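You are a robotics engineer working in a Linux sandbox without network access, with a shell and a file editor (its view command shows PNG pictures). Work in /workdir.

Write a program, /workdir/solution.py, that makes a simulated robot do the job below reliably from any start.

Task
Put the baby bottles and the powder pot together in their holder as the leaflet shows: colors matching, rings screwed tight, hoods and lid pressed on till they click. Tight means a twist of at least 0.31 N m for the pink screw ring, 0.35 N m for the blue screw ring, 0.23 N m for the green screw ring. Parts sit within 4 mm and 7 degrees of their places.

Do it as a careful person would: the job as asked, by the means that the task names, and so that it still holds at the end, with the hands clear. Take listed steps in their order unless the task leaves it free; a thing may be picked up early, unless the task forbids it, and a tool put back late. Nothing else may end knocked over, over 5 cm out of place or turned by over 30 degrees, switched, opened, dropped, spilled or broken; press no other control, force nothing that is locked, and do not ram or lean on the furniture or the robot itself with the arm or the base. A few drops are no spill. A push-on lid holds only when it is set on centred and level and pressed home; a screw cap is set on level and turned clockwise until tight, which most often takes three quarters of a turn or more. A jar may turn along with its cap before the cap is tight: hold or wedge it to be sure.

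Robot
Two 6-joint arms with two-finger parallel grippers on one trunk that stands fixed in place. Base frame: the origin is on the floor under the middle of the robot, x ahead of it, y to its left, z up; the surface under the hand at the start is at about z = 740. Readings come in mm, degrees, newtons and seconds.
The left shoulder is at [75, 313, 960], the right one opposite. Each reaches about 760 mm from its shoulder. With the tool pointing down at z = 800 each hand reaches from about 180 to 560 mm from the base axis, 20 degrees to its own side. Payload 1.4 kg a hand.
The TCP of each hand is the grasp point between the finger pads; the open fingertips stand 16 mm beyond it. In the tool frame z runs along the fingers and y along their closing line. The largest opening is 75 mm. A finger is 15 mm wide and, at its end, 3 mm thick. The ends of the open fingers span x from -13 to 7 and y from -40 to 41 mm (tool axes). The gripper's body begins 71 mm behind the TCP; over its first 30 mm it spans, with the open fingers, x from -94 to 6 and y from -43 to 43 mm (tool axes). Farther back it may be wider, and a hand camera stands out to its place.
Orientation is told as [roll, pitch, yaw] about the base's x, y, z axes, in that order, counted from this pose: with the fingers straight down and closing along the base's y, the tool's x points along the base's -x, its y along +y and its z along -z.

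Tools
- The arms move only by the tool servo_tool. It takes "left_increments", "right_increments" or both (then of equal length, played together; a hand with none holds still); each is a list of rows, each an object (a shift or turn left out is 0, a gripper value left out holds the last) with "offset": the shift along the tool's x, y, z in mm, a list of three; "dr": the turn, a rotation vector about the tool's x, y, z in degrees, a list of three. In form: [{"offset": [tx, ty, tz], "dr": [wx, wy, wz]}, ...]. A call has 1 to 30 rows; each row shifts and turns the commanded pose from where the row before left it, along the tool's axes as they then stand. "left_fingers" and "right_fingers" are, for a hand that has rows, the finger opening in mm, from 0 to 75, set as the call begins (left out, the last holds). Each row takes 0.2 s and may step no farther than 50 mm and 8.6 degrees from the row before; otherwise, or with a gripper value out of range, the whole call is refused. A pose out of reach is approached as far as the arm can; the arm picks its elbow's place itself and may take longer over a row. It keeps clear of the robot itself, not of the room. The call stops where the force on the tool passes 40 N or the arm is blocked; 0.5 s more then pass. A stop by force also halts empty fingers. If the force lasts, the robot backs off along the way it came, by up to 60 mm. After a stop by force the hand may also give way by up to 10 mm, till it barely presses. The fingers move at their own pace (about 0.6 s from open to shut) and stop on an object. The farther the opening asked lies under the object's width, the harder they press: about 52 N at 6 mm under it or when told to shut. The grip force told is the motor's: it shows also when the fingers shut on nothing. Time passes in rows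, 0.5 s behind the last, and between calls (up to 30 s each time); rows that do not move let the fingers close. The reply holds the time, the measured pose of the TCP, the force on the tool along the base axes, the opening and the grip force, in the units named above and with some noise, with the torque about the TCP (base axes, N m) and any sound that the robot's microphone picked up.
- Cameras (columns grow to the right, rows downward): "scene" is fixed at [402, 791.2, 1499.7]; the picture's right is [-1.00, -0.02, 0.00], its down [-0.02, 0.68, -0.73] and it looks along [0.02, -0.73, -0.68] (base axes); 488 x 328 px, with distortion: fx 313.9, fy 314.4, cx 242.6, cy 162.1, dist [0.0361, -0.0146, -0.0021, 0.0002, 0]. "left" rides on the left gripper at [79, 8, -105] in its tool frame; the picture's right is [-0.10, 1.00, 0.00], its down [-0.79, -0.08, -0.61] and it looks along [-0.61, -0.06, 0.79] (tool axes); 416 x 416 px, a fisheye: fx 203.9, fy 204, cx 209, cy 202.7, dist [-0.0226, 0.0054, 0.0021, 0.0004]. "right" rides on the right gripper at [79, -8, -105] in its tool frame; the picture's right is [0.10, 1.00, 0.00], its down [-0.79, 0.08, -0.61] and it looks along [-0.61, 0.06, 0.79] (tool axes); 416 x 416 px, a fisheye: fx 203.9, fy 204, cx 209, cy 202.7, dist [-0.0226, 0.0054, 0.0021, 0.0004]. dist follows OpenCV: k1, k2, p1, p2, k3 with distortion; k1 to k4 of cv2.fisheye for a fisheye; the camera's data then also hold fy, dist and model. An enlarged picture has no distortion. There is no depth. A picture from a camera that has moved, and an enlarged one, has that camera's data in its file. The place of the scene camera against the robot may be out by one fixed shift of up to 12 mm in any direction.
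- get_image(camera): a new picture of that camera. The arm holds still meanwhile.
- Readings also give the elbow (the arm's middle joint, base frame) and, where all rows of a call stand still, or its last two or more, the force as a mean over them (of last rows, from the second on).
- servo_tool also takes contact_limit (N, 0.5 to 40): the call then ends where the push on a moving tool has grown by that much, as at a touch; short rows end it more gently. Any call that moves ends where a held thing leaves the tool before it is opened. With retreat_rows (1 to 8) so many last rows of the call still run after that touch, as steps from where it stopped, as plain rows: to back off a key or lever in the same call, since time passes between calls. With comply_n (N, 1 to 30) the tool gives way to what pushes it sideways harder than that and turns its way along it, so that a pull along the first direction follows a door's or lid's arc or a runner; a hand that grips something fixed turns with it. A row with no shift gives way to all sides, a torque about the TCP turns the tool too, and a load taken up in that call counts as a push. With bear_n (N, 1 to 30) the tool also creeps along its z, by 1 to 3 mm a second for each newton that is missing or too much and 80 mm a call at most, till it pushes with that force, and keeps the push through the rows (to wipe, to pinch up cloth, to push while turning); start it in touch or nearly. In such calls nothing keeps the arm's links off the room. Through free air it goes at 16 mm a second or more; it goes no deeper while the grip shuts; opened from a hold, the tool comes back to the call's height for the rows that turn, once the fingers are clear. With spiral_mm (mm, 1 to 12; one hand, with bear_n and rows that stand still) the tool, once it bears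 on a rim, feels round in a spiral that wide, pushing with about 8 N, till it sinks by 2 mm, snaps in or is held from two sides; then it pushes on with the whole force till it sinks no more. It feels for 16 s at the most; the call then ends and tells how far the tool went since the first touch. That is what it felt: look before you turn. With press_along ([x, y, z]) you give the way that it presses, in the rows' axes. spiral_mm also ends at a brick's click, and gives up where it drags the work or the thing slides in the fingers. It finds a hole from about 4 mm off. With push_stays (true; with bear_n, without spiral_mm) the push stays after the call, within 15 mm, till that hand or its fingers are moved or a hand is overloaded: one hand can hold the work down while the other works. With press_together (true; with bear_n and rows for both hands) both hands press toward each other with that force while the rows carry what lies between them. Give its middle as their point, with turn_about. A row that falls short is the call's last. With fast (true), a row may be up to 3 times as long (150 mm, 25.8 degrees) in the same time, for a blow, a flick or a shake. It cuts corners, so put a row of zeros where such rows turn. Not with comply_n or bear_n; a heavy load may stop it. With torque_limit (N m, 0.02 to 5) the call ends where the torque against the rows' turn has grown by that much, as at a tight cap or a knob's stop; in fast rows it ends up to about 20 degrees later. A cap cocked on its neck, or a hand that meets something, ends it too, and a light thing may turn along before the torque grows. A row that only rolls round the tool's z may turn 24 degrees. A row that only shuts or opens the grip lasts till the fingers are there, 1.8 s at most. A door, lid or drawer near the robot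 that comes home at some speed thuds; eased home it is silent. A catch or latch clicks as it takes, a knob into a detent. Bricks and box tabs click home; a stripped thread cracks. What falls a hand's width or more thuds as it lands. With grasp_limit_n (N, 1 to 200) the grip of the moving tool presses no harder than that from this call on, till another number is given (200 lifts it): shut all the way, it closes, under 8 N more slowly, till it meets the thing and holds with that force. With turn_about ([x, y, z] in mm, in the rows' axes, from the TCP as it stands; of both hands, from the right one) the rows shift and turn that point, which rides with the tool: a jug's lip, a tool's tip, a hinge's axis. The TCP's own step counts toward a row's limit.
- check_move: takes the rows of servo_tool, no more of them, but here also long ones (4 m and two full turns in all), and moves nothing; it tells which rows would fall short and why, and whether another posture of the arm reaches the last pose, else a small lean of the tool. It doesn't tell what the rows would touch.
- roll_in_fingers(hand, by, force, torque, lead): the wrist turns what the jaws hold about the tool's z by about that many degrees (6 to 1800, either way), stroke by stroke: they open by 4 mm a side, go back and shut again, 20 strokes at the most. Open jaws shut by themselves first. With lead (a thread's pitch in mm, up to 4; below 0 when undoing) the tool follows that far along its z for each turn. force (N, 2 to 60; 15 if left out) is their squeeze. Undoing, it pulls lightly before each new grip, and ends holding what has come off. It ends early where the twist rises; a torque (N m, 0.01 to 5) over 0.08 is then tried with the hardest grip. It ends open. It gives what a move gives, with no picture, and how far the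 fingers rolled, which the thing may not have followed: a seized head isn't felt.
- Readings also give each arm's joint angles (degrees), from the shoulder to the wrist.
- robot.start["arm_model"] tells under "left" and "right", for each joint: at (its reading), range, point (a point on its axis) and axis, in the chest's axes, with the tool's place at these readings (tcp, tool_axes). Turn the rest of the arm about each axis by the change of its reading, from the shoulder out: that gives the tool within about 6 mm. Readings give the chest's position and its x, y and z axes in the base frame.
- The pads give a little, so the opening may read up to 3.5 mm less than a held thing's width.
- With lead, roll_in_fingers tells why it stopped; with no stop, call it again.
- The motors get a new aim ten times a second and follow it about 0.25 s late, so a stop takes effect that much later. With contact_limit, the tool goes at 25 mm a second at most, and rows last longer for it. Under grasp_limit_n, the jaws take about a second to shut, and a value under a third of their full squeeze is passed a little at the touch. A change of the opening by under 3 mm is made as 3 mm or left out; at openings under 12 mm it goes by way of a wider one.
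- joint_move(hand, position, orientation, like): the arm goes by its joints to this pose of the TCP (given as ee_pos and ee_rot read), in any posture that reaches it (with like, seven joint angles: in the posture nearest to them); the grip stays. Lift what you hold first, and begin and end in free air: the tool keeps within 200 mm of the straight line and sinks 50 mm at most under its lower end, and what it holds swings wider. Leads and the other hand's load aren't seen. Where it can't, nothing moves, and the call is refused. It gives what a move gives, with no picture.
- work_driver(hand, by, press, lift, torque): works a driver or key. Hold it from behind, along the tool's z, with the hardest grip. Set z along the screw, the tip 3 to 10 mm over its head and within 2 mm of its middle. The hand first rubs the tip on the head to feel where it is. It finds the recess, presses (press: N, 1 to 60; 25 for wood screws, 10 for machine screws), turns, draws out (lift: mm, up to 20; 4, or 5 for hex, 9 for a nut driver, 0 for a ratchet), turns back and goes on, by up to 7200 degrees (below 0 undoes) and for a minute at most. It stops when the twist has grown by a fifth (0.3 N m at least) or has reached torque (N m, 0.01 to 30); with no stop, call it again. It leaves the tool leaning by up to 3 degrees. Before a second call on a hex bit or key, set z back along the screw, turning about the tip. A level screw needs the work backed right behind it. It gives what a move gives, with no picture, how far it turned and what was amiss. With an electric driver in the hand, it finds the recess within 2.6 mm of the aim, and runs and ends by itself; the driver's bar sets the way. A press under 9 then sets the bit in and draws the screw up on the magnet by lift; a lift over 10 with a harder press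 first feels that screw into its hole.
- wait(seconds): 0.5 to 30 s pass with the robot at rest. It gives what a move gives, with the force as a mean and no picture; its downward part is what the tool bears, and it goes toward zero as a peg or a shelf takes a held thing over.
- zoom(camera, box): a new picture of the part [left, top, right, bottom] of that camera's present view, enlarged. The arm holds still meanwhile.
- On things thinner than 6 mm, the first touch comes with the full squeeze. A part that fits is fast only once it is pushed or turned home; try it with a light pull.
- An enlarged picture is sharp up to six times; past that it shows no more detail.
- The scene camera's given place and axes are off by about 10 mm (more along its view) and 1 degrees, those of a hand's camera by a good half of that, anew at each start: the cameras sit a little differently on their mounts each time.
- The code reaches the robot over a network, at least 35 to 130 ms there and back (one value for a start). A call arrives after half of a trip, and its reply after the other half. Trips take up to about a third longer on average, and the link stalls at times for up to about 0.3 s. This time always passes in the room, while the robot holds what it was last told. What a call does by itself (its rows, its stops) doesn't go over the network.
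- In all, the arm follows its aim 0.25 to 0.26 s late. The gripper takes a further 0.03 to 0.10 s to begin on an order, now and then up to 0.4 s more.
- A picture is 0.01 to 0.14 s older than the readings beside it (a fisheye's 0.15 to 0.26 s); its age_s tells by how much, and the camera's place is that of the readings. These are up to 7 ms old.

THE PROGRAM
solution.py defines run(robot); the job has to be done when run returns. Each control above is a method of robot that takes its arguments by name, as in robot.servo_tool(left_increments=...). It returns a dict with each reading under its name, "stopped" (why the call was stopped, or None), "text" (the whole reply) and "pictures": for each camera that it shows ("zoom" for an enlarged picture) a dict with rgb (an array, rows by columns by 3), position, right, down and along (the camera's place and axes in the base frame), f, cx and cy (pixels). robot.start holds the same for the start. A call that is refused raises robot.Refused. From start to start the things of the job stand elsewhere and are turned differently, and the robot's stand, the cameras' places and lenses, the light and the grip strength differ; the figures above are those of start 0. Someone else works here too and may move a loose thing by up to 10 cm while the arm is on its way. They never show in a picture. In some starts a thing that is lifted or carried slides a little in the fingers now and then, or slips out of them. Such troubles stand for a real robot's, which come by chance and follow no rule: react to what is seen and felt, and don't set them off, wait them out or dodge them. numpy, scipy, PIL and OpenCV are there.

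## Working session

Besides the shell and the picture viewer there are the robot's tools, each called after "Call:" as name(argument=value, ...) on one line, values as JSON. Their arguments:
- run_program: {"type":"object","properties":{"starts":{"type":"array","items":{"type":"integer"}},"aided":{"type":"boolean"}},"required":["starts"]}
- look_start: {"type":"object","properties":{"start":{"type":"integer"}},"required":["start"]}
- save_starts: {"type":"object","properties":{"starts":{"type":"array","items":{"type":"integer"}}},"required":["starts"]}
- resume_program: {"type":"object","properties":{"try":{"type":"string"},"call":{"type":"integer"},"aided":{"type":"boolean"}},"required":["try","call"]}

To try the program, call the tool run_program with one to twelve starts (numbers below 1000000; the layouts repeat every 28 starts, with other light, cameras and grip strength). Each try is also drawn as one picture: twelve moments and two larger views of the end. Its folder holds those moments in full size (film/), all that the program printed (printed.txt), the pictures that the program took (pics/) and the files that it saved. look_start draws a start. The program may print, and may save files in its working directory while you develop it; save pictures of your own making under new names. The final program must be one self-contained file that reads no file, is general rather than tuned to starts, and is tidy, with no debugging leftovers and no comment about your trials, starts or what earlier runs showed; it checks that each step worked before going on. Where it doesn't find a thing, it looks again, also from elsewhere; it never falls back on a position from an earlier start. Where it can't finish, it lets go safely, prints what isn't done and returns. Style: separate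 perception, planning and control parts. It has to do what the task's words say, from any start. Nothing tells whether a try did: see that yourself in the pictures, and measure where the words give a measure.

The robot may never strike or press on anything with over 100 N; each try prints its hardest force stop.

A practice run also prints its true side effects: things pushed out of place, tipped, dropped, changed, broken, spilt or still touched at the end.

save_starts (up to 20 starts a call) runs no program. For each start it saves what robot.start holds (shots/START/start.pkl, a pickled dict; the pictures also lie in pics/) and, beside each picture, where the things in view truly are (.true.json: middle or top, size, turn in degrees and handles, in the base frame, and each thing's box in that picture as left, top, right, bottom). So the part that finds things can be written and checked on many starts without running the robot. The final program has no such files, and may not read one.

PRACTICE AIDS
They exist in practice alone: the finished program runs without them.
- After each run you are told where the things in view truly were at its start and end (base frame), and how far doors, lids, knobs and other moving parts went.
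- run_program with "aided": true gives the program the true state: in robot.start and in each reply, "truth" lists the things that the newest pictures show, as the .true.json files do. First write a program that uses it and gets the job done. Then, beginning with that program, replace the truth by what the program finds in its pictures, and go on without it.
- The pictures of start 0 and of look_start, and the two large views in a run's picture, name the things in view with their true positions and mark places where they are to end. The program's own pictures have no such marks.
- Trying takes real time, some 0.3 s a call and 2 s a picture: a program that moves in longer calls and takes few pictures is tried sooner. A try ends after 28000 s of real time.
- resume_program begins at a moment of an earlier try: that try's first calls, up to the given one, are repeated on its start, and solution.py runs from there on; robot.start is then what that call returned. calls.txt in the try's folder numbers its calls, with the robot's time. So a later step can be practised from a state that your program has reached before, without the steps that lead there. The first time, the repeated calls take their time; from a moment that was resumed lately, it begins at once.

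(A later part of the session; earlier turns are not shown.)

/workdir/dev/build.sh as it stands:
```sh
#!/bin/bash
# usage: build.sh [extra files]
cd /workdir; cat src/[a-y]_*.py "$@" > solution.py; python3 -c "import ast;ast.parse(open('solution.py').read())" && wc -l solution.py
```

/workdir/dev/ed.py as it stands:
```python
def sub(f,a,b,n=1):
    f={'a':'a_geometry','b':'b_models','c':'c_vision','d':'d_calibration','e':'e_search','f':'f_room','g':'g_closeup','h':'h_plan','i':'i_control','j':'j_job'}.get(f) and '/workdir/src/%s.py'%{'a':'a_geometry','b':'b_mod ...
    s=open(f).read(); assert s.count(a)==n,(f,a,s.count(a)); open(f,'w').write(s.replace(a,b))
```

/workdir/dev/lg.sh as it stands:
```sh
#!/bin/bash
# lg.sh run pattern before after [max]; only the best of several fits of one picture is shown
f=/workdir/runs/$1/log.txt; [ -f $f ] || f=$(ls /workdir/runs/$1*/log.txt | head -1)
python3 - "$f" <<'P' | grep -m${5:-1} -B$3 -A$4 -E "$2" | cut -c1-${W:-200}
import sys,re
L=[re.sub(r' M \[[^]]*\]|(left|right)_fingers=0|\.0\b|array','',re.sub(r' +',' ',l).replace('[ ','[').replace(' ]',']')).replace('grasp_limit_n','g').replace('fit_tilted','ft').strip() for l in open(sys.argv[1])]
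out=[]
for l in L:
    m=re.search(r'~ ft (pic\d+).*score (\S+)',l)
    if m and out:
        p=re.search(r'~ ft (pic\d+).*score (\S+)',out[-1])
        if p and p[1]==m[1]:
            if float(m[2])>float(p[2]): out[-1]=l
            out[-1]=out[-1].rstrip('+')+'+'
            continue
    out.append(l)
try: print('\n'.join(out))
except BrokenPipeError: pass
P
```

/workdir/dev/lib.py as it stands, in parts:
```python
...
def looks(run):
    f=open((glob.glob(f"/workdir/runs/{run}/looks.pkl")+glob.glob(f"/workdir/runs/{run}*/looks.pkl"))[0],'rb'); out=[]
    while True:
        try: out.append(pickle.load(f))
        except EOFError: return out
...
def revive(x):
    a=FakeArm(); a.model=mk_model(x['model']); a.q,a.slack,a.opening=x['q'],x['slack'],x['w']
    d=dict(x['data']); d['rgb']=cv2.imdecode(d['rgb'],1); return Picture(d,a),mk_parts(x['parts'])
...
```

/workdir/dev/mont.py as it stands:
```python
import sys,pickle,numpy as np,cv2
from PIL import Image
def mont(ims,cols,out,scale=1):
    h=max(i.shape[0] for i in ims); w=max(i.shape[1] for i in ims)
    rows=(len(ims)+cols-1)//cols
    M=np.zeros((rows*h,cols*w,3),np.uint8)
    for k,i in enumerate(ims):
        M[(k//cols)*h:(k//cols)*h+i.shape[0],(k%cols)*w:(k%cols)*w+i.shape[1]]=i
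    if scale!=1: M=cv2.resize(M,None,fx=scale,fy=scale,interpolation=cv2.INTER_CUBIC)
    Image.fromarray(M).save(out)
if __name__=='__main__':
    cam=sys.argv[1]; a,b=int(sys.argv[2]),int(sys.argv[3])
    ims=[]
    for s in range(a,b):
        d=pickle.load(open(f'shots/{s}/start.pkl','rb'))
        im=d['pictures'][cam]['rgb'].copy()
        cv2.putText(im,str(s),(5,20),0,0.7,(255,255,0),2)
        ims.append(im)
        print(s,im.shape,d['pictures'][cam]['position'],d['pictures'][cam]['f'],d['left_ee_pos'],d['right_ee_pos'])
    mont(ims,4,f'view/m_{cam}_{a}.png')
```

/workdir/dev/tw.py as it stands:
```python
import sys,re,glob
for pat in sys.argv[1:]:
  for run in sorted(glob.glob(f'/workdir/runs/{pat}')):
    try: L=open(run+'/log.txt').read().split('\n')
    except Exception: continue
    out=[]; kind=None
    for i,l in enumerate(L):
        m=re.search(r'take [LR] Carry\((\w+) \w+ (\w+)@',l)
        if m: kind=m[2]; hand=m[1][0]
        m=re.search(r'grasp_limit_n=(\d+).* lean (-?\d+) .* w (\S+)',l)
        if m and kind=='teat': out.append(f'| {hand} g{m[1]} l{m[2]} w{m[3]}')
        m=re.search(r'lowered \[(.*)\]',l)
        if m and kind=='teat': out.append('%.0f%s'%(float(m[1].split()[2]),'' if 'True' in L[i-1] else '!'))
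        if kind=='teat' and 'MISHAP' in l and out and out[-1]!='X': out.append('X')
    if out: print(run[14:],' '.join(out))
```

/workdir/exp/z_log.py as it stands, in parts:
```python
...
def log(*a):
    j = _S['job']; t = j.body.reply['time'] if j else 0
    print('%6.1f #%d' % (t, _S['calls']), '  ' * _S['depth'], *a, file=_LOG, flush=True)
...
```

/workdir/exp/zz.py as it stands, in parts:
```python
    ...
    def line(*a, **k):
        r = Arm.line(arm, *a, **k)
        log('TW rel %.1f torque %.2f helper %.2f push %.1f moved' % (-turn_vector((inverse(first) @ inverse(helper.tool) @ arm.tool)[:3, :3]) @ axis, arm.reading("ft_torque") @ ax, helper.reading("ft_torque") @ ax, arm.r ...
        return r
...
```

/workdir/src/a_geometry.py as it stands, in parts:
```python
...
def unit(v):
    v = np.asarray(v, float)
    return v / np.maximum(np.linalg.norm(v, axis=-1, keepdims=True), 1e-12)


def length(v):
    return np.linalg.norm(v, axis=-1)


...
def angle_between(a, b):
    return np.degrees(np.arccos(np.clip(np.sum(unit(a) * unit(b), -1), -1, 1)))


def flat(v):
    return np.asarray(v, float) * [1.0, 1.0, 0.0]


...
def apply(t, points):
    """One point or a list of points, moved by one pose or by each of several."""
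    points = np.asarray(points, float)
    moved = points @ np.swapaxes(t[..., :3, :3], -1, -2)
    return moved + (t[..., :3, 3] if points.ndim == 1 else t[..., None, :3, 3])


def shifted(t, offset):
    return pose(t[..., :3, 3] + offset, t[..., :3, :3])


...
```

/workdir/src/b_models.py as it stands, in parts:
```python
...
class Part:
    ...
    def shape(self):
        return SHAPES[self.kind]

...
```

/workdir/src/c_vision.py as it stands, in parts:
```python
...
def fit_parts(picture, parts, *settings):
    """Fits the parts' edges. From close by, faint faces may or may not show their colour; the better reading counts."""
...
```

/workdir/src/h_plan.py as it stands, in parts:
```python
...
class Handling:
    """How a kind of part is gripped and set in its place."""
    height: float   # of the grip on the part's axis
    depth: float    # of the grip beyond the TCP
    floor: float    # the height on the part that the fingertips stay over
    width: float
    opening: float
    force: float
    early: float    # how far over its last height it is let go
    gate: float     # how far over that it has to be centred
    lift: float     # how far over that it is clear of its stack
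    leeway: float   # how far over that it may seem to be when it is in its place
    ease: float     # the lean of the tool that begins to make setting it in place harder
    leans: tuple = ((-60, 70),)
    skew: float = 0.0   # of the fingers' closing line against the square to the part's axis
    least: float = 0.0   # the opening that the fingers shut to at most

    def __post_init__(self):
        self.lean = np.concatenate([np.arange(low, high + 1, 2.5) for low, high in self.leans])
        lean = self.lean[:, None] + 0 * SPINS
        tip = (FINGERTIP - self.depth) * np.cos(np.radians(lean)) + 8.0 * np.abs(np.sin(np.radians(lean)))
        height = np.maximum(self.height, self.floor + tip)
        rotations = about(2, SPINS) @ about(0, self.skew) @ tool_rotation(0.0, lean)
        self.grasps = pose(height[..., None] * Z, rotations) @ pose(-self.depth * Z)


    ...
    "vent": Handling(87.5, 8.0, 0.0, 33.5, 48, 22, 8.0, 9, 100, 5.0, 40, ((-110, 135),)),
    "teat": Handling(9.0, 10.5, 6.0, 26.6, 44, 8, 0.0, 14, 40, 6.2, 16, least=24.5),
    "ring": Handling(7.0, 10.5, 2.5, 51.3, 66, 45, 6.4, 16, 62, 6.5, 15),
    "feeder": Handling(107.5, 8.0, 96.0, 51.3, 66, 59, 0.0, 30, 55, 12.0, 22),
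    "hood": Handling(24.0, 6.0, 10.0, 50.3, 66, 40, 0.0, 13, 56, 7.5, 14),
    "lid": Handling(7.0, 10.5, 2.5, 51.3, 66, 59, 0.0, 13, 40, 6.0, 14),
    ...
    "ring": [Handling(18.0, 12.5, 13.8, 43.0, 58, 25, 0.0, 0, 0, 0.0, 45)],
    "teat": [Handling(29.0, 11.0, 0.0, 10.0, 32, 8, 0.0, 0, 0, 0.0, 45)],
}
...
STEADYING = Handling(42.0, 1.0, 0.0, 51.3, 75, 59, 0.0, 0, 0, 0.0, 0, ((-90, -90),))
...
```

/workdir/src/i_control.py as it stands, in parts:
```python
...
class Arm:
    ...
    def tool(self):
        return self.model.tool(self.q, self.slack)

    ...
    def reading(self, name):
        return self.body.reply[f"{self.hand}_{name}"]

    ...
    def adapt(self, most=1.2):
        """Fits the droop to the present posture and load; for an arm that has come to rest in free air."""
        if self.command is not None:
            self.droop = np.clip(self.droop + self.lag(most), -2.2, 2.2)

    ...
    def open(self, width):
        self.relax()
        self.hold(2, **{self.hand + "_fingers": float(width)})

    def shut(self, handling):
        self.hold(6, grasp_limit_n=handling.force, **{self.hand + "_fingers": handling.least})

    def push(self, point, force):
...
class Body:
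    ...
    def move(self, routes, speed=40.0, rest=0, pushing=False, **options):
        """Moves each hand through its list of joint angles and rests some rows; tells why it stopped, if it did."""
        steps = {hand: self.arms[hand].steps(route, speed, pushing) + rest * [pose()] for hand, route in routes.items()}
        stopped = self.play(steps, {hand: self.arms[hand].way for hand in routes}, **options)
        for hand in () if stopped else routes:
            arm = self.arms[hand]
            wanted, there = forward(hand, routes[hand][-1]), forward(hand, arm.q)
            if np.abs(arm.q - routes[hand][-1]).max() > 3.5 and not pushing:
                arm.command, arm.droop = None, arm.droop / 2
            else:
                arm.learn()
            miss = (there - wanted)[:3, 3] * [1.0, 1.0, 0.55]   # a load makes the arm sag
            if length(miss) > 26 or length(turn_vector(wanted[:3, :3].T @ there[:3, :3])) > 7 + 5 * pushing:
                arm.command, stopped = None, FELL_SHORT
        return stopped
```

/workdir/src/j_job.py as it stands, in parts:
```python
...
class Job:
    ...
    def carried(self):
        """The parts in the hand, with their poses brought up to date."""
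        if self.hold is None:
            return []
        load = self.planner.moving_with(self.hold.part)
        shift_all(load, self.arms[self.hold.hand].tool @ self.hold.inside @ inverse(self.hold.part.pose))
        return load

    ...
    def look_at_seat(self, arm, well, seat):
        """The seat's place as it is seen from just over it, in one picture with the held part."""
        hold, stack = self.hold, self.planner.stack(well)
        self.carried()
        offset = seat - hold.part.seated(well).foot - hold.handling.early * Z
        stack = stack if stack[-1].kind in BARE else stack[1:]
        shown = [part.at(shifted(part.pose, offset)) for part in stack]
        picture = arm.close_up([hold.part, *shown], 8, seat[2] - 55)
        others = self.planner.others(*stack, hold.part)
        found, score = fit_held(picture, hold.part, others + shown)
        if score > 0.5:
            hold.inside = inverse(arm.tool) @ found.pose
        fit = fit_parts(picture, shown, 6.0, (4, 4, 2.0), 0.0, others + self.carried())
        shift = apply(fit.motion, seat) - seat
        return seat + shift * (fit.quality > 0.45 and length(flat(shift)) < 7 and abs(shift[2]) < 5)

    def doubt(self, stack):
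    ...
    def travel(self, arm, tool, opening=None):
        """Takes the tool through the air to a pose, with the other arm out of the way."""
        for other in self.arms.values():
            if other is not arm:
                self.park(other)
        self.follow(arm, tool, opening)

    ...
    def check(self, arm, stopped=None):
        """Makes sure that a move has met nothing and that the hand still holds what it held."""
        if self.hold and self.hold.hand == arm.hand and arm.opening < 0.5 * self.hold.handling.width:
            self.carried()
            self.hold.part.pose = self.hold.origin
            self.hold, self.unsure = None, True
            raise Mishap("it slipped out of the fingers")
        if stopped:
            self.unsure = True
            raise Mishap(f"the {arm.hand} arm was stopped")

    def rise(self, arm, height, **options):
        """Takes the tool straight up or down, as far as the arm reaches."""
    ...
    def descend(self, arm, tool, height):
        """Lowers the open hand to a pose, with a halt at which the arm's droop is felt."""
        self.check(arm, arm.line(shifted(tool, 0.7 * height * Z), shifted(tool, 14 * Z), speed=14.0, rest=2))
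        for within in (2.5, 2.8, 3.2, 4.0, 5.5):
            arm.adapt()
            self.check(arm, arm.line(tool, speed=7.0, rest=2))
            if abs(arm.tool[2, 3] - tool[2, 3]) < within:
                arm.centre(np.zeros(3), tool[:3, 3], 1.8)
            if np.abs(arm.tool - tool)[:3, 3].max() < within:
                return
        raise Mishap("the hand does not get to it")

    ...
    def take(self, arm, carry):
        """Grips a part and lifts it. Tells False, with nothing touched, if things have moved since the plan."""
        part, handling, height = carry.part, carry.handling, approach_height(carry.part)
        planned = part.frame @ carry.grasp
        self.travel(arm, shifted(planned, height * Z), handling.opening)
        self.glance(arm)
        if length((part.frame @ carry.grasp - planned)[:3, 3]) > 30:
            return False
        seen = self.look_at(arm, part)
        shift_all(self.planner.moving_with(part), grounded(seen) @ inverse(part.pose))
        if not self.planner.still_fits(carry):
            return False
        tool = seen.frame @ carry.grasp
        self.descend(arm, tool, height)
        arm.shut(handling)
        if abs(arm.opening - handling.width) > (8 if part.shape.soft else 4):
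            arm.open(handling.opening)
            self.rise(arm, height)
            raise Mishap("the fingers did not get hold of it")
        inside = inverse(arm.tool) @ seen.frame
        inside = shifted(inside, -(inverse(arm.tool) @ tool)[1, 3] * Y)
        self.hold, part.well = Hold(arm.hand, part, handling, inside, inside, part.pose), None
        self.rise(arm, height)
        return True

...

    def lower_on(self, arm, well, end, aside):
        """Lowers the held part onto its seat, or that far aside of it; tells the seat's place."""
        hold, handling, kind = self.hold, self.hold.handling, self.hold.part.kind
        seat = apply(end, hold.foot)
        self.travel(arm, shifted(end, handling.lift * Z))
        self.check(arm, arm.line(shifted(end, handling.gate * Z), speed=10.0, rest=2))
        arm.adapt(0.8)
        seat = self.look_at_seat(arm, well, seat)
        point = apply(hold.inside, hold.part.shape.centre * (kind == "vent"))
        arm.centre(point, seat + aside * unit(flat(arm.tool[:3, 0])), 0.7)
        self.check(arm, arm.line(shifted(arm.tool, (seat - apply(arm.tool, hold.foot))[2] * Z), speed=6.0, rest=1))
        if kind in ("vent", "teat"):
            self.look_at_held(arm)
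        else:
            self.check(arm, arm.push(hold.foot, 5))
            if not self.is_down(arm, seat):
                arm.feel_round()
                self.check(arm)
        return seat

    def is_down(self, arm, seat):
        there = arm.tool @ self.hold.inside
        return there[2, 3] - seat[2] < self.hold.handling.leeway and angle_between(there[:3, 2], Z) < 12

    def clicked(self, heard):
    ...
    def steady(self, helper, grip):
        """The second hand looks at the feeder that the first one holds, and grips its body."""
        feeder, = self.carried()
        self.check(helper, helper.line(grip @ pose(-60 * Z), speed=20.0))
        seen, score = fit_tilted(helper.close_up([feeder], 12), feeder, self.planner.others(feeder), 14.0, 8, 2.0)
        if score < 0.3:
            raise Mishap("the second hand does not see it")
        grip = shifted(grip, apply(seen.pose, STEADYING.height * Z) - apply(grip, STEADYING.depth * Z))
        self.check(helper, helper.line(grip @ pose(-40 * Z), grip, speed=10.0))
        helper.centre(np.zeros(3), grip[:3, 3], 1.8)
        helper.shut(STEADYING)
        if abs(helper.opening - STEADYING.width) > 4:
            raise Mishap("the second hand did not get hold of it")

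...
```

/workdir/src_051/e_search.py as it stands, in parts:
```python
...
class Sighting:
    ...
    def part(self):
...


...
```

```bash
cd /workdir/dev; cat > e61.py <<'E'
from ed import sub
sub('h','''    least: float = 0.0   # the opening that the fingers shut to at most
''','''    least: float = 0.0   # the opening that the fingers shut to at most
    give: float = 4.0   # by how much the opening may differ from the width
''')
sub('h','''Handling(9.0, 10.5, 6.0, 26.6, 44, 8, 0.0, 14, 40, 6.2, 16, least=24.5)''','''Handling(9.0, 10.5, 5.2, 24.8, 44, 8, 0.0, 14, 40, 4.5, 16, least=24.0)''')
sub('h','''56, 7.5, 14),''','''56, 7.5, 14, give=8.0),''')
sub('h','''[Handling(29.0, 11.0, 0.0, 10.0, 32, 8, 0.0, 0, 0, 0.0, 45)]''','''[Handling(29.0, 11.0, 0.0, 10.0, 32, 8, 0.0, 0, 0, 0.0, 45, give=6.0)]''')
sub('i','''    def shut(self, handling):
        self.hold(6, grasp_limit_n=handling.force, **{self.hand + "_fingers": handling.least})
''','''    def holds(self, handling):
        return self.reading("grasp_force") > 0.5 and self.opening > 0.5 * handling.width

    def grip(self, handling):
        """Shuts the fingers; tells if they have what they are meant to. If not, they are opened again."""
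        self.hold(6, grasp_limit_n=handling.force, **{self.hand + "_fingers": handling.least})
        if self.holds(handling) and abs(self.opening - handling.width) < handling.give:
            return True
        self.open(handling.opening)
        return False
''')
sub('i','''[1.0, 1.0, 0.55]''','''[1.0, 1.0, 0.4]''')
sub('j','''and arm.opening < 0.5 * self.hold.handling.width:''','''and not arm.holds(self.hold.handling):''')
sub('j','''        arm.shut(handling)
        if abs(arm.opening - handling.width) > (8 if part.shape.soft else 4):
            arm.open(handling.opening)
            self.rise(arm, height)
''','''        if not arm.grip(handling):
            self.rise(arm, height)
''')
sub('j','''        arm.shut(handling)
        if abs(arm.opening - handling.width) > 4:
''','''        if not arm.grip(handling):
''')
sub('j','''        helper.shut(STEADYING)
        if abs(helper.opening - STEADYING.width) > 4:
''','''        if not helper.grip(STEADYING):
''')
sub('j','''            if abs(arm.tool[2, 3] - tool[2, 3]) < within:
''','''            if abs(arm.tool[2, 3] - tool[2, 3]) < within and arm.q[2] > 46:
''')
sub('j','''        fit = fit_parts(picture, shown, 6.0, (4, 4, 2.0), 0.0, others + self.carried())
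        shift = apply(fit.motion, seat) - seat
        return seat + shift * (fit.quality > 0.45 and length(flat(shift)) < 7 and abs(shift[2]) < 5)
''','''        for search, spread, least in ((7.0, 4, 0.45), (20.0, 12, 0.65)):
            fit = fit_parts(picture, shown, search, (spread, spread, 2.0), 0.0, others + self.carried())
            shift = apply(fit.motion, seat) - seat
            if fit.quality > least and length(flat(shift)) < search and abs(shift[2]) < 5:
                return seat + shift
        return seat
''')
sub('j','''    def lower_on(self, arm, well, end, aside):
        """Lowers the held part onto its seat, or that far aside of it; tells the seat's place."""
        hold, handling, kind = self.hold, self.hold.handling, self.hold.part.kind
        seat = apply(end, hold.foot)
        self.travel(arm, shifted(end, handling.lift * Z))
        self.check(arm, arm.line(shifted(end, handling.gate * Z), speed=10.0, rest=2))
        arm.adapt(0.8)
        seat = self.look_at_seat(arm, well, seat)
''','''    def close_in(self, arm, well, end):
        """Brings the held part from high over its seat to just over it, by sight; tells the seat's place."""
        hold, handling = self.hold, self.hold.handling
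        seat = apply(end, hold.foot)
        self.travel(arm, shifted(end, handling.lift * Z))
        seat = np.r_[self.look_at_seat(arm, well, seat)[:2], seat[2]]
        for _ in range(3):
            over = shifted(end, seat - apply(end, hold.foot))
            tools = [shifted(over, height * Z) for height in (arm.tool[2, 3] - over[2, 3], handling.gate)]
            self.check(arm, arm.line(*tools, speed=10.0, rest=2))
            arm.adapt(0.8)
            before, seat = seat, self.look_at_seat(arm, well, seat)
            if length(flat(seat - before)) < 4.5:
                break
        return seat

    def lower_on(self, arm, well, end, aside):
        """Lowers the held part onto its seat, or that far aside of it; tells the seat's place."""
        hold, kind = self.hold, self.hold.part.kind
        seat = self.close_in(arm, well, end)
''')
sub('j','''        there = arm.tool @ self.hold.inside
        return there[2, 3] - seat[2] < self.hold.handling.leeway and angle_between(there[:3, 2], Z) < 12
''','''        there, steepest = arm.tool @ self.hold.inside, 8 if self.hold.part.kind == "teat" else 12
        return there[2, 3] - seat[2] < self.hold.handling.leeway and angle_between(there[:3, 2], Z) < steepest
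''')
E
PYTHONPATH=. python3 e61.py; grep -n "\.shut(" ../src/*.py ../exp/z_log.py ../exp/zz.py; sed -n 1,30p ../src/a_geometry.py
```

```text
"""Assembles a baby bottle set in its holder with two soft-jointed arms.

Sections: geometry, models, perception, planning, control and the job itself.
Lengths are in mm, angles in degrees, poses are 4 x 4 matrices in the base frame.
"""
import itertools
from collections import Counter
from contextlib import suppress
from dataclasses import dataclass, replace

import cv2
import numpy as np
from scipy import ndimage
from scipy.linalg import block_diag
from scipy.optimize import least_squares
from scipy.spatial import ConvexHull
from scipy.spatial.transform import Rotation

# =============================================================================
# Geometry
# =============================================================================

X, Y, Z = np.eye(3)
TABLE = 740.0
SIDE = {"left": 1, "right": -1}
DOWN = np.diag([-1.0, 1.0, -1.0])

UPPER_ARM = 264.0
FOREARM = np.array([245.0, 0.0, 60.0])
WRIST_LINK = 74.0
```

```bash
cd /workdir/dev; cat > e62.py <<'E'
from ed import sub
sub('j','''MOST_STEPS = 110
''','''MOST_STEPS = 110
SETBACKS = (Mishap, ArithmeticError, LookupError, ValueError)   # a fit or a plan may also break down on its data
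''')
sub('j','''    except Mishap as mishap:
        print(f"{action.__name__.replace('_', ' ')}: {mishap}")''','''    except SETBACKS as setback:
        print(f"{action.__name__.replace('_', ' ')}: {setback}")''')
sub('j','''        except Mishap as mishap:
            print(f"{name}: {mishap}")''','''        except SETBACKS as setback:
            print(f"{name}: {setback}")''')
sub('j','''                self.parts.remove(next(p for p in self.doubted if p.name == part.name and p in self.parts))''',
'''                self.parts.remove([p for p in self.doubted if p.name == part.name and p in self.parts][0])''')
E
PYTHONPATH=. python3 e62.py
cat >> ../exp/z_log.py <<'E'
import sys as _sys, builtins as _b
def print(*a, **k):
    e = _sys.exc_info()[1]
    if e is not None and not isinstance(e, Mishap) and 'file' not in k: _b.print('UNEXPECTED', traceback.format_exc()[-1500:], file=_LOG, flush=True); _b.print('UNEXPECTED', end=' ')
    _b.print(*a, **k)
E
cd ..; dev/build.sh exp/z_log.py exp/zz.py
```

```text
2943 solution.py
```

Call:
run_program(starts=[67,68,43,44], aided=true)

```text
start 67: the program ran to its end; ended at 1614 s after 884 calls; force stops 0; side effects: bb teat0 on the floor; picture: runs/056_start67/film.png
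truly, at the start (base frame, mm): bottle holder middle [566.0, 30.0, 757.0], turned -91.0 degrees; pink baby bottle middle [720.0, 413.0, 796.0], turned 9.0 degrees; vent tube middle [671.0, -362.0, 752.0], turned -117.0 degrees; rubber teat middle [424.0, -233.0, 758.0], turned -31.0 degrees; blue baby bottle middle [441.0, 161.0, 796.0], turned -152.0 degrees; vent tube middle [411.0, -403.0, 752.0], turned 109.0 degrees; rubber teat middle [414.0, -171.0, 758.0], turned 66.0 degrees; green baby bottle middle [672.0, 246.0, 796.0], turned 60.0 degrees; vent tube middle [471.0, -59.0, 752.0], turned 17.0 degrees; rubber teat middle [494.0, -405.0, 758.0], turned 123.0 degrees; milk powder pot middle [731.0, 114.0, 770.0], turned -175.0 degrees; pink screw ring middle [391.0, 64.0, 751.0], turned 150.0 degrees; pink bottle hood middle [443.0, 386.0, 762.0], turned 2.0 degrees; blue screw ring middle [781.0, -265.0, 751.0], turned 176.0 degrees; blue bottle hood middle [542.0, 300.0, 762.0], turned -42.0 degrees; green screw ring middle [517.0, -206.0, 751.0], turned 48.0 degrees
truly, at the end (base frame, mm): bottle holder middle [385.0, 19.0, 757.0], turned -90.0 degrees; pink baby bottle middle [386.0, 138.0, 804.0], turned 100.0 degrees; rubber teat middle [130.0, -677.0, 11.0], turned -36.0 degrees; blue baby bottle middle [386.0, 59.0, 804.0], turned -149.0 degrees; vent tube middle [387.0, 60.0, 825.0], turned 159.0 degrees; green baby bottle middle [385.0, -22.0, 804.0], turned 96.0 degrees; milk powder pot middle [386.0, -102.0, 778.0], turned 179.0 degrees; pink screw ring middle [386.0, 138.0, 860.0], turned 0.0 degrees; pink bottle hood middle [386.0, 138.0, 885.0], turned 6.0 degrees; blue screw ring middle [833.0, -240.0, 751.0], turned 172.0 degrees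; blue bottle hood middle [542.0, 300.0, 762.0], turned -42.0 degrees; green screw ring middle [385.0, -22.0, 860.0], turned 164.0 degrees; green bottle hood middle [385.0, -22.0, 885.0], turned -100.0 degrees; pot lid middle [386.0, -102.0, 807.0], turned -16.0 degrees; thumb nut middle [459.0, 650.0, 748.0], turned 180.0 degrees; cocoa spray collar middle [619.0, 600.0, 937.0], turned to 0.0 degrees (shut 0.0, open 35.0)
truly, parts that move: cocoa spray collar turns from 0 (shut) to 35 (open) degrees: 0 at the start, 0 to 0 on the way, 0 at the end; cocoa spray button slides from 0 (shut) to 4 (open) mm: -0 at the start, -0 to -0 on the way, -0 at the end
cream pot: it slipped out of the fingers
green bottle: it slipped out of the fingers
teal vent: the fingers did not get hold of it
amber teat: it slipped out of the fingers
Not done: amber teat (not found), blue hood, blue ring
time 1614 calls 884 cpu 334

start 68: the program ran to its end; ended at 1707 s after 958 calls; force stops 0; side effects: none; picture: runs/056_start68/film.png
truly, at the start (base frame, mm): bottle holder middle [564.0, -160.0, 757.0], turned 84.0 degrees; pink baby bottle middle [563.0, 102.0, 796.0], turned -119.0 degrees; vent tube middle [405.0, -366.0, 752.0], turned 27.0 degrees; rubber teat middle [501.0, -434.0, 758.0], turned 115.0 degrees; blue baby bottle middle [429.0, -9.0, 796.0], turned 0.0 degrees; vent tube middle [630.0, -460.0, 756.0], turned 51.0 degrees; rubber teat middle [320.0, -540.0, 758.0], turned 15.0 degrees; green baby bottle middle [604.0, 280.0, 796.0], turned -110.0 degrees; vent tube middle [678.0, -389.0, 752.0], turned -157.0 degrees; rubber teat middle [463.0, -184.0, 758.0], turned 177.0 degrees; milk powder pot middle [472.0, 100.0, 770.0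], turned -48.0 degrees; pink screw ring middle [306.0, -340.0, 751.0], turned -44.0 degrees; pink bottle hood middle [427.0, 215.0, 762.0], turned 136.0 degrees; blue screw ring middle [399.0, -110.0, 751.0], turned -48.0 degrees; blue bottle hood middle [356.0, 71.0, 762.0], turned -30.0 degrees; green screw ring middle [399.0, -489.0, 751.0], turned 124.0 degrees
truly, at the end (base frame, mm): bottle holder middle [357.0, 18.0, 757.0], turned 89.0 degrees; pink baby bottle middle [356.0, -101.0, 804.0], turned -70.0 degrees; blue baby bottle middle [358.0, -23.0, 804.0], turned -18.0 degrees; green baby bottle middle [358.0, 57.0, 804.0], turned -120.0 degrees; rubber teat middle [357.0, 58.0, 883.0], turned -172.0 degrees; milk powder pot middle [358.0, 138.0, 778.0], turned -48.0 degrees; pink screw ring middle [356.0, -101.0, 860.0], turned 104.0 degrees; pink bottle hood middle [356.0, -101.0, 885.0], turned 97.0 degrees; blue screw ring middle [358.0, -23.0, 860.0], turned 49.0 degrees; blue bottle hood middle [358.0, -23.0, 885.0], turned -93.0 degrees; green screw ring middle [358.0, 57.0, 860.0], turned -77.0 degrees; green bottle hood middle [358.0, 57.0, 885.0], turned -109.0 degrees; pot lid middle [358.0, 138.0, 807.0], turned -101.0 degrees; thumb nut middle [409.0, 500.0, 748.0], turned 180.0 degrees; thumb nut middle [409.0, 570.0, 748.0], turned 180.0 degrees; cocoa spray button middle [569.0, 450.0, 952.0], slid to -0.0 (shut 0.0, open 4.0)
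truly, parts that move: cocoa spray button slides from 0 (shut) to 4 (open) mm: -0 at the start, -0 to -0 on the way, -0 at the end; cocoa spray collar turns from 0 (shut) to 35 (open) degrees: 0 at the start, 0 to 0 on the way, 0 at the end
teal vent: the green bottle is not where it was seen before
All parts are in their places, tight and clicked.
time 1707 calls 958 cpu 249

start 43: the program ran to its end; ended at 921 s after 523 calls; force stops 0; side effects: none; picture: runs/056_start43/film.png
truly, at the start (base frame, mm): bottle holder middle [508.0, -196.0, 757.0], turned 9.0 degrees; pink baby bottle middle [470.0, -67.0, 796.0], turned -86.0 degrees; vent tube middle [554.0, -77.0, 752.0], turned 86.0 degrees; rubber teat middle [382.0, -302.0, 758.0], turned 117.0 degrees; blue baby bottle middle [611.0, 6.0, 796.0], turned 97.0 degrees; vent tube middle [505.0, -623.0, 752.0], turned 132.0 degrees; rubber teat middle [628.0, -626.0, 758.0], turned 162.0 degrees; green baby bottle middle [529.0, 191.0, 796.0], turned 81.0 degrees; vent tube middle [398.0, -617.0, 752.0], turned -93.0 degrees; rubber teat middle [403.0, -386.0, 758.0], turned -29.0 degrees; milk powder pot middle [464.0, 19.0, 770.0], turned 24.0 degrees; pink screw ring middle [562.0, -321.0, 751.0], turned -161.0 degrees; pink bottle hood middle [369.0, 79.0, 762.0], turned 145.0 degrees; blue screw ring middle [478.0, -506.0, 751.0], turned 4.0 degrees; blue bottle hood middle [735.0, 74.0, 762.0], turned -4.0 degrees; green screw ring middle [372.0, -462.0, 751.0], turned 109.0 degrees
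truly, at the end (base frame, mm): bottle holder middle [361.0, 0.0, 757.0], turned 90.0 degrees; pink baby bottle middle [360.0, -119.0, 804.0], turned -86.0 degrees; vent tube middle [360.0, 39.0, 825.0], turned 92.0 degrees; rubber teat middle [361.0, 39.0, 883.0], turned -178.0 degrees; blue baby bottle middle [361.0, -40.0, 804.0], turned 20.0 degrees; vent tube middle [362.0, -40.0, 825.0], turned 33.0 degrees; rubber teat middle [411.0, -86.0, 751.0], turned 170.0 degrees; green baby bottle middle [361.0, 39.0, 804.0], turned 77.0 degrees; vent tube middle [361.0, -118.0, 825.0], turned 171.0 degrees; rubber teat middle [362.0, -40.0, 883.0], turned -11.0 degrees; milk powder pot middle [362.0, 121.0, 779.0], turned 25.0 degrees; pink screw ring middle [562.0, -321.0, 751.0], turned -161.0 degrees; pink bottle hood middle [476.0, -324.0, 762.0], turned 146.0 degrees; blue screw ring middle [478.0, -506.0, 751.0], turned 4.0 degrees; blue bottle hood middle [735.0, 74.0, 762.0], turned -4.0 degrees; green screw ring middle [372.0, -462.0, 751.0], turned 109.0 degrees
blue bottle: it slipped out of the fingers
amber teat: it does not sit right
amber teat: there is no way to take it
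amber teat: there is no way to take it
amber teat: there is no way to take it
amber teat: there is no way to take it
amber teat: there is no way to take it
Not done: yellow lid, pink hood, green hood, blue ring, blue hood, green ring, pink ring, amber teat
time 921 calls 523 cpu 231

start 44: the program ran to its end; ended at 1801 s after 1042 calls; force stops 0; side effects: none; picture: runs/056_start44/film.png
truly, at the start (base frame, mm): bottle holder middle [534.0, -80.0, 757.0], turned -90.0 degrees; pink baby bottle middle [380.0, -58.0, 796.0], turned -110.0 degrees; vent tube middle [324.0, -417.0, 752.0], turned -157.0 degrees; rubber teat middle [513.0, -472.0, 758.0], turned -149.0 degrees; blue baby bottle middle [466.0, 290.0, 796.0], turned -177.0 degrees; vent tube middle [597.0, -311.0, 800.0], turned 91.0 degrees; rubber teat middle [381.0, -188.0, 758.0], turned 62.0 degrees; green baby bottle middle [674.0, 238.0, 796.0], turned 66.0 degrees; vent tube middle [352.0, -362.0, 752.0], turned 54.0 degrees; rubber teat middle [399.0, -434.0, 758.0], turned -132.0 degrees; milk powder pot middle [419.0, 193.0, 770.0], turned 57.0 degrees; pink screw ring middle [504.0, -336.0, 751.0], turned -143.0 degrees; pink bottle hood middle [544.0, 377.0, 762.0], turned 90.0 degrees; blue screw ring middle [742.0, -351.0, 751.0], turned 175.0 degrees; blue bottle hood middle [436.0, 388.0, 762.0], turned -63.0 degrees; green screw ring middle [625.0, -74.0, 751.0], turned 110.0 degrees
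truly, at the end (base frame, mm): bottle holder middle [341.0, 19.0, 757.0], turned -90.0 degrees; pink baby bottle middle [342.0, 140.0, 804.0], turned -6.0 degrees; rubber teat middle [340.0, -21.0, 883.0], turned -16.0 degrees; blue baby bottle middle [341.0, 60.0, 804.0], turned -24.0 degrees; rubber teat middle [342.0, 139.0, 883.0], turned 99.0 degrees; green baby bottle middle [340.0, -20.0, 804.0], turned -136.0 degrees; rubber teat middle [341.0, 59.0, 883.0], turned 24.0 degrees; milk powder pot middle [340.0, -100.0, 778.0], turned 32.0 degrees; pink screw ring middle [342.0, 140.0, 860.0], turned 106.0 degrees; pink bottle hood middle [544.0, 377.0, 762.0], turned 90.0 degrees; blue screw ring middle [341.0, 60.0, 860.0], turned 82.0 degrees; blue bottle hood middle [436.0, 388.0, 762.0], turned -63.0 degrees; green screw ring middle [340.0, -20.0, 860.0], turned 8.0 degrees; green bottle hood middle [446.0, -258.0, 762.0], turned -54.0 degrees; pot lid middle [497.0, 172.0, 746.0], turned -104.0 degrees; cocoa spray button middle [569.0, 500.0, 952.0], slid to -0.0 (shut 0.0, open 4.0)
truly, parts that move: cocoa spray button slides from 0 (shut) to 4 (open) mm: -0 at the start, -0 to -0 on the way, -0 at the end; cocoa spray collar turns from 0 (shut) to 35 (open) degrees: 0 at the start, 0 to 0 on the way, 0 at the end
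amber teat: the fingers did not get hold of it
amber teat: it does not go into its place
yellow lid: the cream pot is not where it was seen before
cream pot: it is not where it was seen before
cream pot: it is not where it was seen before
cream pot: the fingers did not get hold of it
Not done: yellow lid, green hood, pink hood, blue hood, cream pot
time 1801 calls 1042 cpu 323
```

```bash
cd /workdir; (cd dev; python3 tw.py '056*'); W=175 dev/lg.sh 056_start43 'MISHAP it does not sit' 26 0 1 2>/dev/null | grep -v "look_at_held [LR]"
```

```text
056_start43 | r g8 l-2 w26.9 2 | r g8 l2 w23.8 -2! 10! 1 | r g8 l42 w23.4 | r g8 l2 w26.6 1 X
056_start44 | r g8 l-18 w31.0 X | r g8 l20 w23.8 9! 9! 4! 10! X | r g8 l-13 w24.1 2 | r g8 l10 w23.6 7! -0 | r g8 l2 w24.1 1
056_start67 | r g8 l-10 w24.4 4 | r g8 l-3 w24.1 X | r g8 l3 w24.4 1
056_start68 | r g8 l11 w24.1 2 | r g8 l5 w24.3 5! 2 | r g8 l7 w22.0 7! -0
823.3 #471 take -> True
823.3 #471 seat R pink well@[360.4 -120.9 768.]/0
823.3 #471 sight_seat R pink well@[360.4 -120.9 768.]/0
826.5 #474 ~ ft pic166 amber teat@[408.9 -149.1 918.]/11 d[-2.7 1.1 -4.6] score 0.72 [rubber teat [410, -151, 932] yaw 154 tilt 1 z[913, 950]]+
826.5 #474 look_at_held -> None inside [-0.2 0.4 23.8] axis [14. 3. -99.]
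826.5 #475 ~ fit_parts pic167 ['bottle', 'vent'] Fit q0.93 s1.00 d[-1. -0.7 2.5]
826.5 #475 ~ overlap vent 0.93
826.5 #475 sight_seat -> T[364.2 -120.9 891.2] yaw -14 lean -8
826.5 #475 lower_on R pink well@[362.4 -118.3 768.]/0 T[364.2 -120.9 891.2] yaw -14 lean -8 0.00
829.7 #477 ~ ft pic168 amber teat@[362.7 -120.3 919.9]/0 d[-0.9 0. 1.5] score 0.71 [rubber teat [368, -123, 934] yaw 149 tilt 10 z[913, 955]]
829.7 #477 ~ fit_parts pic168 ['bottle', 'vent'] Fit q0.88 s0.60 d[-1.5 0.8 -0.2]
829.7 #477 GATE pic168 teat prior [361.43, -119.01, 867.54] d [-1.5 0.8 -0.2]
832.5 #479 ~ ft pic169 amber teat@[358.3 -120.8 892.4]/0 d[-1.5 0.1 4.] score 0.74 [rubber teat [364, -123, 903] yaw 149 tilt 11 z[882, 925]]
832.5 #479 ~ fit_parts pic169 ['bottle', 'vent'] Fit q0.87 s0.49 d[-0.5 -1.2 -1.5]
832.5 #479 GATE pic169 teat prior [359.91, -118.22, 867.54] d [-0.5 -1.2 -1.5]
836 #481 centre [-0.5 1.6 -14.7] -> [0.1 -0.4 -15.] 2
837.8 #483 ~ ft pic170 amber teat@[359.6 -117.8 877.7]/0 d[-1.1 0.2 2.1] score 0.75 [rubber teat [365, -120, 891] yaw 149 tilt 11 z[870, 912]]
837.8 #483 look_at_held -> None inside [-0.2 0.3 23.9] axis [14. 4. -99.]
837.8 #483 lower_on -> [359.4 -119.4 866.1]
837.8 #483 is_down True
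837.8 #483 lowered [1.2 1.5 1.4]
839.1 #484 . r 2 right_fingers=44 T[363.3 -119.8 891.1] yaw -15 lean -8 F [0.1, 0.28, 0.66] w 43.8 gf 0 thud
840.7 #485 inspect R amber teat@[362.4 -118.3 873.]/0 [359.4 -119.4 866.1]
840.7 #486 ~ ft pic171 amber teat@[356.4 -115.8 870.2]/30 d[-3.1 0.7 -9.2] score 0.04 [vent tube [361, -118, 825] yaw 171 tilt 0 z[775, 875]]+
840.7 #486 MISHAP it does not sit right
```

```bash
cd /workdir; grep -n "MISHAP" runs/056_start67/log.txt runs/056_start44/log.txt | cut -c1-120 | awk -F'#' '{split($2,a," "); if(a[1]!=p) print; p=a[1]}'; W=175 dev/lg.sh 056_start67 'MISHAP it slipped' 8 0 20 2>/dev/null | tail -19 | head -10
```

```text
runs/056_start67/log.txt:64: 217.0 #122    MISHAP it slipped out of the fingers
runs/056_start67/log.txt:173: 368.3 #213    MISHAP it slipped out of the fingers
runs/056_start67/log.txt:333: 685.1 #377    MISHAP the fingers did not get hold of it
runs/056_start67/log.txt:432: 864.0 #462    MISHAP it slipped out of the fingers
runs/056_start44/log.txt:292: 524.6 #318    MISHAP the fingers did not get hold of it
runs/056_start44/log.txt:392: 594.6 #384    MISHAP it does not go into its place
runs/056_start44/log.txt:944:1535.9 #911      MISHAP the cream pot is not where it was seen before
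runs/056_start44/log.txt:957:1638.5 #955    MISHAP it is not where it was seen before
runs/056_start44/log.txt:964:1710.1 #993    MISHAP it is not where it was seen before
runs/056_start44/log.txt:974:1796.4 #1040    MISHAP the fingers did not get hold of it
353.1 #203 inspect L blue bottle@[382.8 59.6 828.]/0 [384.9 59.7 746.5]
353.1 #204 ~ ft pic74 blue bottle@[384.4 61.5 828.3]/0 d[-0.5 1.8 1.8] score 0.49 [blue baby bottle [386, 60, 804] yaw -149 tilt 0 z[748, 860]]+
353.1 #204 === step, cpu 136
353.1 #204 take L Carry(left green bottle@[668.7 248. 820.]/0 lean 38 -> seat [383. -20. 828.] lean 38 cost 2.6)
358.1 #208 ~ judge pic76 Sight 0.90 green bottle@[668.6 246.2 821.7]/0 d[-0.1 -1.8 1.7] [green baby bottle [672, 246, 796] yaw 60 tilt 0 z[740, 852]]
364.3 #211 centre [-0.7 -2.8 0.2] -> [0.4 -0.5 0.6] 1
364.3 #211 DESC [-0.4 0.5 -0.6] q3 47 droop [0. 0.3 -0.5 0.4 0.1 0.2] calls 3 grace 0
366.7 #212 . l 6 g=40  T[662.8 247. 818.7] yaw -9 lean 37 F [-0.12, 0.08, -0.04] w 51.4 gf 33.7
368.3 #213 MISHAP it slipped out of the fingers
--
```

```bash
cd /workdir/dev; cat > tl.py <<'E'
from lib import *
import re
for pat in sys.argv[1:]:
  for run in sorted(glob.glob('/workdir/runs/'+pat)):
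    name=run.split('/')[-1]; log=open(run+'/log.txt').read().split('\n'); L={x['n']:x for x in looks(name)}
    gate=None
    for i,l in enumerate(log):
        m=re.search(r'GATE pic(\d+) teat',l)
        if m: gate=int(m[1])
        if 'is_down' in l and gate:
            s=''
            for n in (gate,gate+1):
                x=L[n]; pic,P=revive(x); h=P[x['held']]
                near=lambda k:min([t for t in x['truth'] if k in t['name']],key=lambda t:length(flat(np.array(t['centre'])-h.centre)),default=None)
                t,v,b=near('teat'),near('vent'),near('baby')
                if t is None or v is None: s+=' ?'; continue
                ax=unit(flat(pic.tool[:3,0])); R=np.array([ax,np.cross(Z,ax)])
                s+=' | d%s vb%s tilt %d/%d z%d'%((R@(np.array(t['centre'])-v['centre'])).round().astype(int),(R@(np.array(v['centre'])-b['centre'])).round().astype(int),t['tilt'],v['tilt'],t['foot_top_z'][0])
            print(name[4:],gate,'w%.1f l%d q3 %d'%(x['w'],np.degrees(np.arcsin(-pic.tool[2,0])),x['q'][2]),s,l.split()[-1][0],log[i+1].split('lowered')[1]); gate=None
E
OMP_NUM_THREADS=1 python3 tl.py '056*' '054*3?' | sed 's/start//; s/\[ */[/g; s/  */ /g'
```

```text
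43 135 w26.9 l-1 q3 72 | d[-2 0] vb[0 0] tilt 1/0 z889 | d[-1 1] vb[-1 0] tilt 1/0 z873 T [-0.9 0.6 1.5]
43 144 w26.2 l2 q3 79 | d[-3 2] vb[0 0] tilt 0/0 z880 | d[0 1] vb[-1 0] tilt 2/1 z865 F [-3.1 2.5 -2.2]
43 150 w26.2 l17 q3 88 | d[2 0] vb[-1 0] tilt 15/0 z883 | d[-1 -3] vb[-1 0] tilt 13/0 z873 F [1.7 3. 10.4]
43 156 w26.2 l22 q3 99 | d[3 2] vb[-1 0] tilt 18/0 z874 | d[5 1] vb[-1 0] tilt 17/0 z867 T [-2.9 1.5 0.6]
43 169 w26.6 l-8 q3 84 | d[-4 3] vb[-1 0] tilt 11/0 z882 | d[-4 1] vb[-1 -1] tilt 11/0 z870 T [1.2 1.5 1.4]
44 108 w23.8 l20 q3 48 | d[0 2] vb[1 1] tilt 1/0 z876 | d[-1 1] vb[1 -1] tilt 0/0 z872 F [0.2 -0.7 8.6]
44 114 w23.8 l21 q3 48 | d[0 0] vb[1 0] tilt 0/0 z876 | d[-1 0] vb[-1 -1] tilt 2/1 z871 F [0.6 3.5 8.7]
44 120 w23.9 l19 q3 46 | d[0 0] vb[1 0] tilt 4/0 z872 | d[5 0] vb[0 0] tilt 15/0 z865 F [-1.1 -2. 4.5]
44 126 w23.8 l20 q3 43 | d[3 1] vb[0 0] tilt 14/0 z873 | d[-2 -2] vb[0 0] tilt 11/0 z873 F [0.6 5.5 10.2]
44 136 w26.0 l-12 q3 49 | d[-2 1] vb[0 0] tilt 0/0 z878 | d[-1 -1] vb[-1 -1] tilt 1/0 z865 T [1.8 0.5 2.5]
44 145 w23.8 l9 q3 60 | d[-2 0] vb[0 1] tilt 1/0 z872 | d[1 0] vb[-1 -1] tilt 5/0 z870 F [1.2 -0.5 6.7]
44 151 w26.2 l8 q3 62 | d[2 0] vb[-1 0] tilt 4/0 z880 | d[4 0] vb[-2 -1] tilt 8/4 z864 T [0.5 0.2 -0.2]
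44 160 w26.0 l2 q3 73 | d[2 -1] vb[0 0] tilt 1/0 z877 | d[1 -1] vb[0 0] tilt 2/0 z865 T [-0.2 0.4 0.8]
67 158 w25.9 l-10 q3 43 | d[-2 2] vb[0 0] tilt 1/0 z880 | d[-1 1] vb[1 0] tilt 4/0 z866 T [1. 0.4 3.6]
67 189 w24.4 l2 q3 73 | d[-2 1] vb[1 0] tilt 0/0 z881 | d[0 0] vb[0 1] tilt 1/0 z865 T [-0.4 0.3 1.3]
68 147 w26.2 l10 q3 53 | d[-7 -3] vb[9 1] tilt 0/11 z879 | d[2 -1] vb[1 1] tilt 6/0 z866 T [-1.5 -1.5 1.6]
68 156 w25.6 l4 q3 91 | d[-1 -1] vb[-1 1] tilt 1/0 z879 | d[4 0] vb[-1 1] tilt 8/0 z868 F [-1.4 -0.1 4.9]
68 162 w26.4 l2 q3 91 | d[1 -1] vb[1 1] tilt 6/0 z879 | d[3 0] vb[-1 1] tilt 5/2 z864 T [-0.8 -0.3 1.9]
68 171 w23.6 l7 q3 74 | d[1 0] vb[-1 -1] tilt 1/0 z882 | d[2 1] vb[0 0] tilt 6/0 z872 F [-0.1 -0.7 6.9]
68 177 w26.0 l5 q3 67 | d[-1 1] vb[0 0] tilt 2/0 z878 | d[1 -2] vb[-1 1] tilt 3/1 z864 T [0.6 0.1 -0.5]
33 140 w22.6 l-7 q3 66 | d[-2 3] vb[0 0] tilt 1/0 z882 | d[2 1] vb[-1 0] tilt 2/2 z874 F [1. 0.3 7.5]
33 145 w26.4 l-7 q3 66 | d[2 1] vb[0 0] tilt 1/0 z882 | d[0 1] vb[0 1] tilt 1/0 z865 T [-1. -0.3 0. ]
33 153 w26.0 l6 q3 93 | d[1 0] vb[-1 0] tilt 0/0 z883 | d[1 0] vb[0 1] tilt 1/0 z865 T [-0.7 -0.8 0.1]
33 161 w26.7 l6 q3 75 | d[2 0] vb[-1 0] tilt 1/0 z884 | d[2 0] vb[0 0] tilt 1/0 z865 T [0.2 0.1 -3.8]
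35 138 w26.3 l5 q3 84 | d[1 2] vb[0 0] tilt 1/0 z884 | d[1 0] vb[1 0] tilt 1/0 z865 T [-0.8 -0.6 -0.9]
35 146 w26.8 l17 q3 90 | d[-8 3] vb[10 -2] tilt 0/10 z873 | d[0 1] vb[0 1] tilt 1/0 z866 T [1.1 0.5 2. ]
35 154 w26.0 l23 q3 104 | d[-1 1] vb[1 0] tilt 2/0 z877 | d[-1 1] vb[-1 -1] tilt 2/0 z865 T [1.5 -0.3 1.2]
39 136 w24.7 l-15 q3 51 | d[0 -1] vb[0 0] tilt 1/0 z879 | d[0 1] vb[1 0] tilt 1/0 z870 F [-1.8 2.3 11.6]
39 141 w26.5 l-14 q3 42 | d[3 2] vb[1 0] tilt 0/0 z875 | d[-1 1] vb[-1 -1] tilt 0/0 z865 T [0. -0.5 5.6]
39 149 w26.3 l27 q3 121 | d[0 0] vb[1 0] tilt 0/0 z877 | d[1 0] vb[1 1] tilt 0/0 z865 T [-0.1 0.8 -0. ]
39 157 w21.2 l6 q3 56 | d[-2 0] vb[-1 0] tilt 1/0 z877 | d[-1 -1] vb[0 0] tilt 1/0 z874 F [1.6 1.6 7.5]
39 162 w21.2 l6 q3 60 | d[-1 0] vb[0 0] tilt 0/0 z877 | d[1 1] vb[0 0] tilt 1/0 z873 F [-0.3 -0.4 6.3]
39 167 w21.8 l5 q3 60 | d[-2 0] vb[0 1] tilt 0/0 z876 | d[6 3] vb[0 0] tilt 9/0 z870 T [-1.8 -0.4 6.2]
```

```bash
cd /workdir; ls runs/056_start68 | head; sed -n 1,3p runs/056_start68/calls.txt | cut -c1-300; grep -n "g=8\|grasp_limit_n=8" runs/056_start*/log.txt | cut -c1-250 | sed 's/runs.056_start//; s/T\[.*F \[[^]]*\] M \[[^]]*\]//'; cd dev; cat > ww.py <<'E'
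from lib import *
for run in sys.argv[1:]:
    s=''
    for x in looks(run):
        if x['held'] is not None and x['parts'][x['held']][0]=='teat': s+=' %d:%.1f'%(x['n'],x['w'])
    print(run,s)
E
python3 ww.py 056_start68 056_start44 054_start33
```

```text
calls.txt
film
film.png
log.txt
looks.pkl
pics
printed.txt
room.pkl
solution.py
state_116.pkl
1 0.8 s joint_move
2 1.6 s joint_move
3 3.6 s servo_tool
43/log.txt:375: 701.9 #380    . r 6 grasp_limit_n=8 right_fingers=24.0  w 26.9 gf 8.4   
43/log.txt:406: 731.9 #401    . r 6 grasp_limit_n=8 right_fingers=24.0  w 23.8 gf 3.3  stopped in row 4 (right hand): the held thing left the tool; the c
43/log.txt:484: 798.9 #454    . r 6 grasp_limit_n=8 right_fingers=24.0  w 23.4 gf 3.4  stopped in row 4 (right hand): the held thing left the tool; the 
43/log.txt:495: 821.7 #470    . r 6 grasp_limit_n=8 right_fingers=24.0  w 26.6 gf 8.6   
44/log.txt:291: 521.1 #315    . r 6 grasp_limit_n=8 right_fingers=24.0  w 31.0 gf 0.0  stopped in row 3 (right hand): the held thing left the tool; the com
44/log.txt:299: 536.6 #326    . r 6 grasp_limit_n=8 right_fingers=24.0  w 23.8 gf 2.3  stopped in row 3 (right hand): the held thing left the tool; the c
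44/log.txt:407: 653.1 #407    . r 6 grasp_limit_n=8 right_fingers=24.0  w 24.1 gf 2.5  stopped in row 5 (right hand): the held thing left the tool; the c
44/log.txt:443: 684.3 #430    . r 6 grasp_limit_n=8 right_fingers=24.0  w 23.6 gf 2.7  stopped in row 3 (right hand): the held thing left the tool; the comm
44/log.txt:495: 727.6 #466    . r 6 grasp_limit_n=8 right_fingers=24.0  w 24.1 gf 3.5  stopped in row 6 (right hand): the held thing left the tool; the comm
67/log.txt:396: 820.7 #436    . r 6 grasp_limit_n=8 right_fingers=24.0  w 24.4 gf 3.1   
67/log.txt:431: 862.4 #461    . r 6 grasp_limit_n=8 right_fingers=24.0  w 24.1 gf 2.9   
67/log.txt:449: 959.6 #509    . r 6 grasp_limit_n=8 right_fingers=24.0  w 24.4 gf 2.6   
68/log.txt:352: 735.9 #404    . r 6 grasp_limit_n=8 right_fingers=24.0  w 24.1 gf 2.3   
68/log.txt:388: 770.4 #430    . r 6 grasp_limit_n=8 right_fingers=24.0  w 24.3 gf 2.7   
68/log.txt:440: 814.9 #467    . r 6 grasp_limit_n=8 right_fingers=24.0  w 22.0 gf 5.3  stopped in row 4 (right hand): the held thing left the tool; the com
056_start68  142:24.1 143:24.1 144:24.1 145:24.1 146:24.3 147:24.1 148:26.2 152:24.3 153:24.3 154:24.3 155:24.3 156:24.3 157:25.6 158:26.4 159:26.4 160:26.4 161:26.4 162:26.4 163:26.4 167:23.6 168:23.6 169:23.6 170:23.6 171:23.6 172:23.6 173:23.6 174:23.6 175:23.6 176:23.6 177:23.6 178:26.0
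056_start44  104:23.8 105:23.8 106:23.8 107:23.8 108:23.8 109:23.8 110:23.8 111:23.8 112:23.8 113:23.8 114:23.8 115:23.8 116:23.8 117:23.8 118:23.8 119:23.8 120:23.8 121:23.9 122:23.8 123:23.8 124:23.8 125:23.8 126:23.8 127:23.8 132:24.1 133:24.1 134:24.1 135:24.1 136:24.1 137:26.0 141:23.6 142:23.6 143:23.6 144:23.6 145:23.6 146:23.8 147:23.6 148:23.6 149:23.6 150:23.6 151:23.6 152:26.2 156:24.1 157:24.1 158:24.1 159:24.1 160:24.1 161:26.0
054_start33  137:22.6 138:22.6 139:22.6 140:22.6 141:22.6 142:22.6 143:22.6 144:22.6 145:22.6 146:26.4 150:21.7 151:21.7 152:21.7 153:21.7 154:26.0 158:24.5 159:24.5 160:24.5 161:24.5 162:26.7
```

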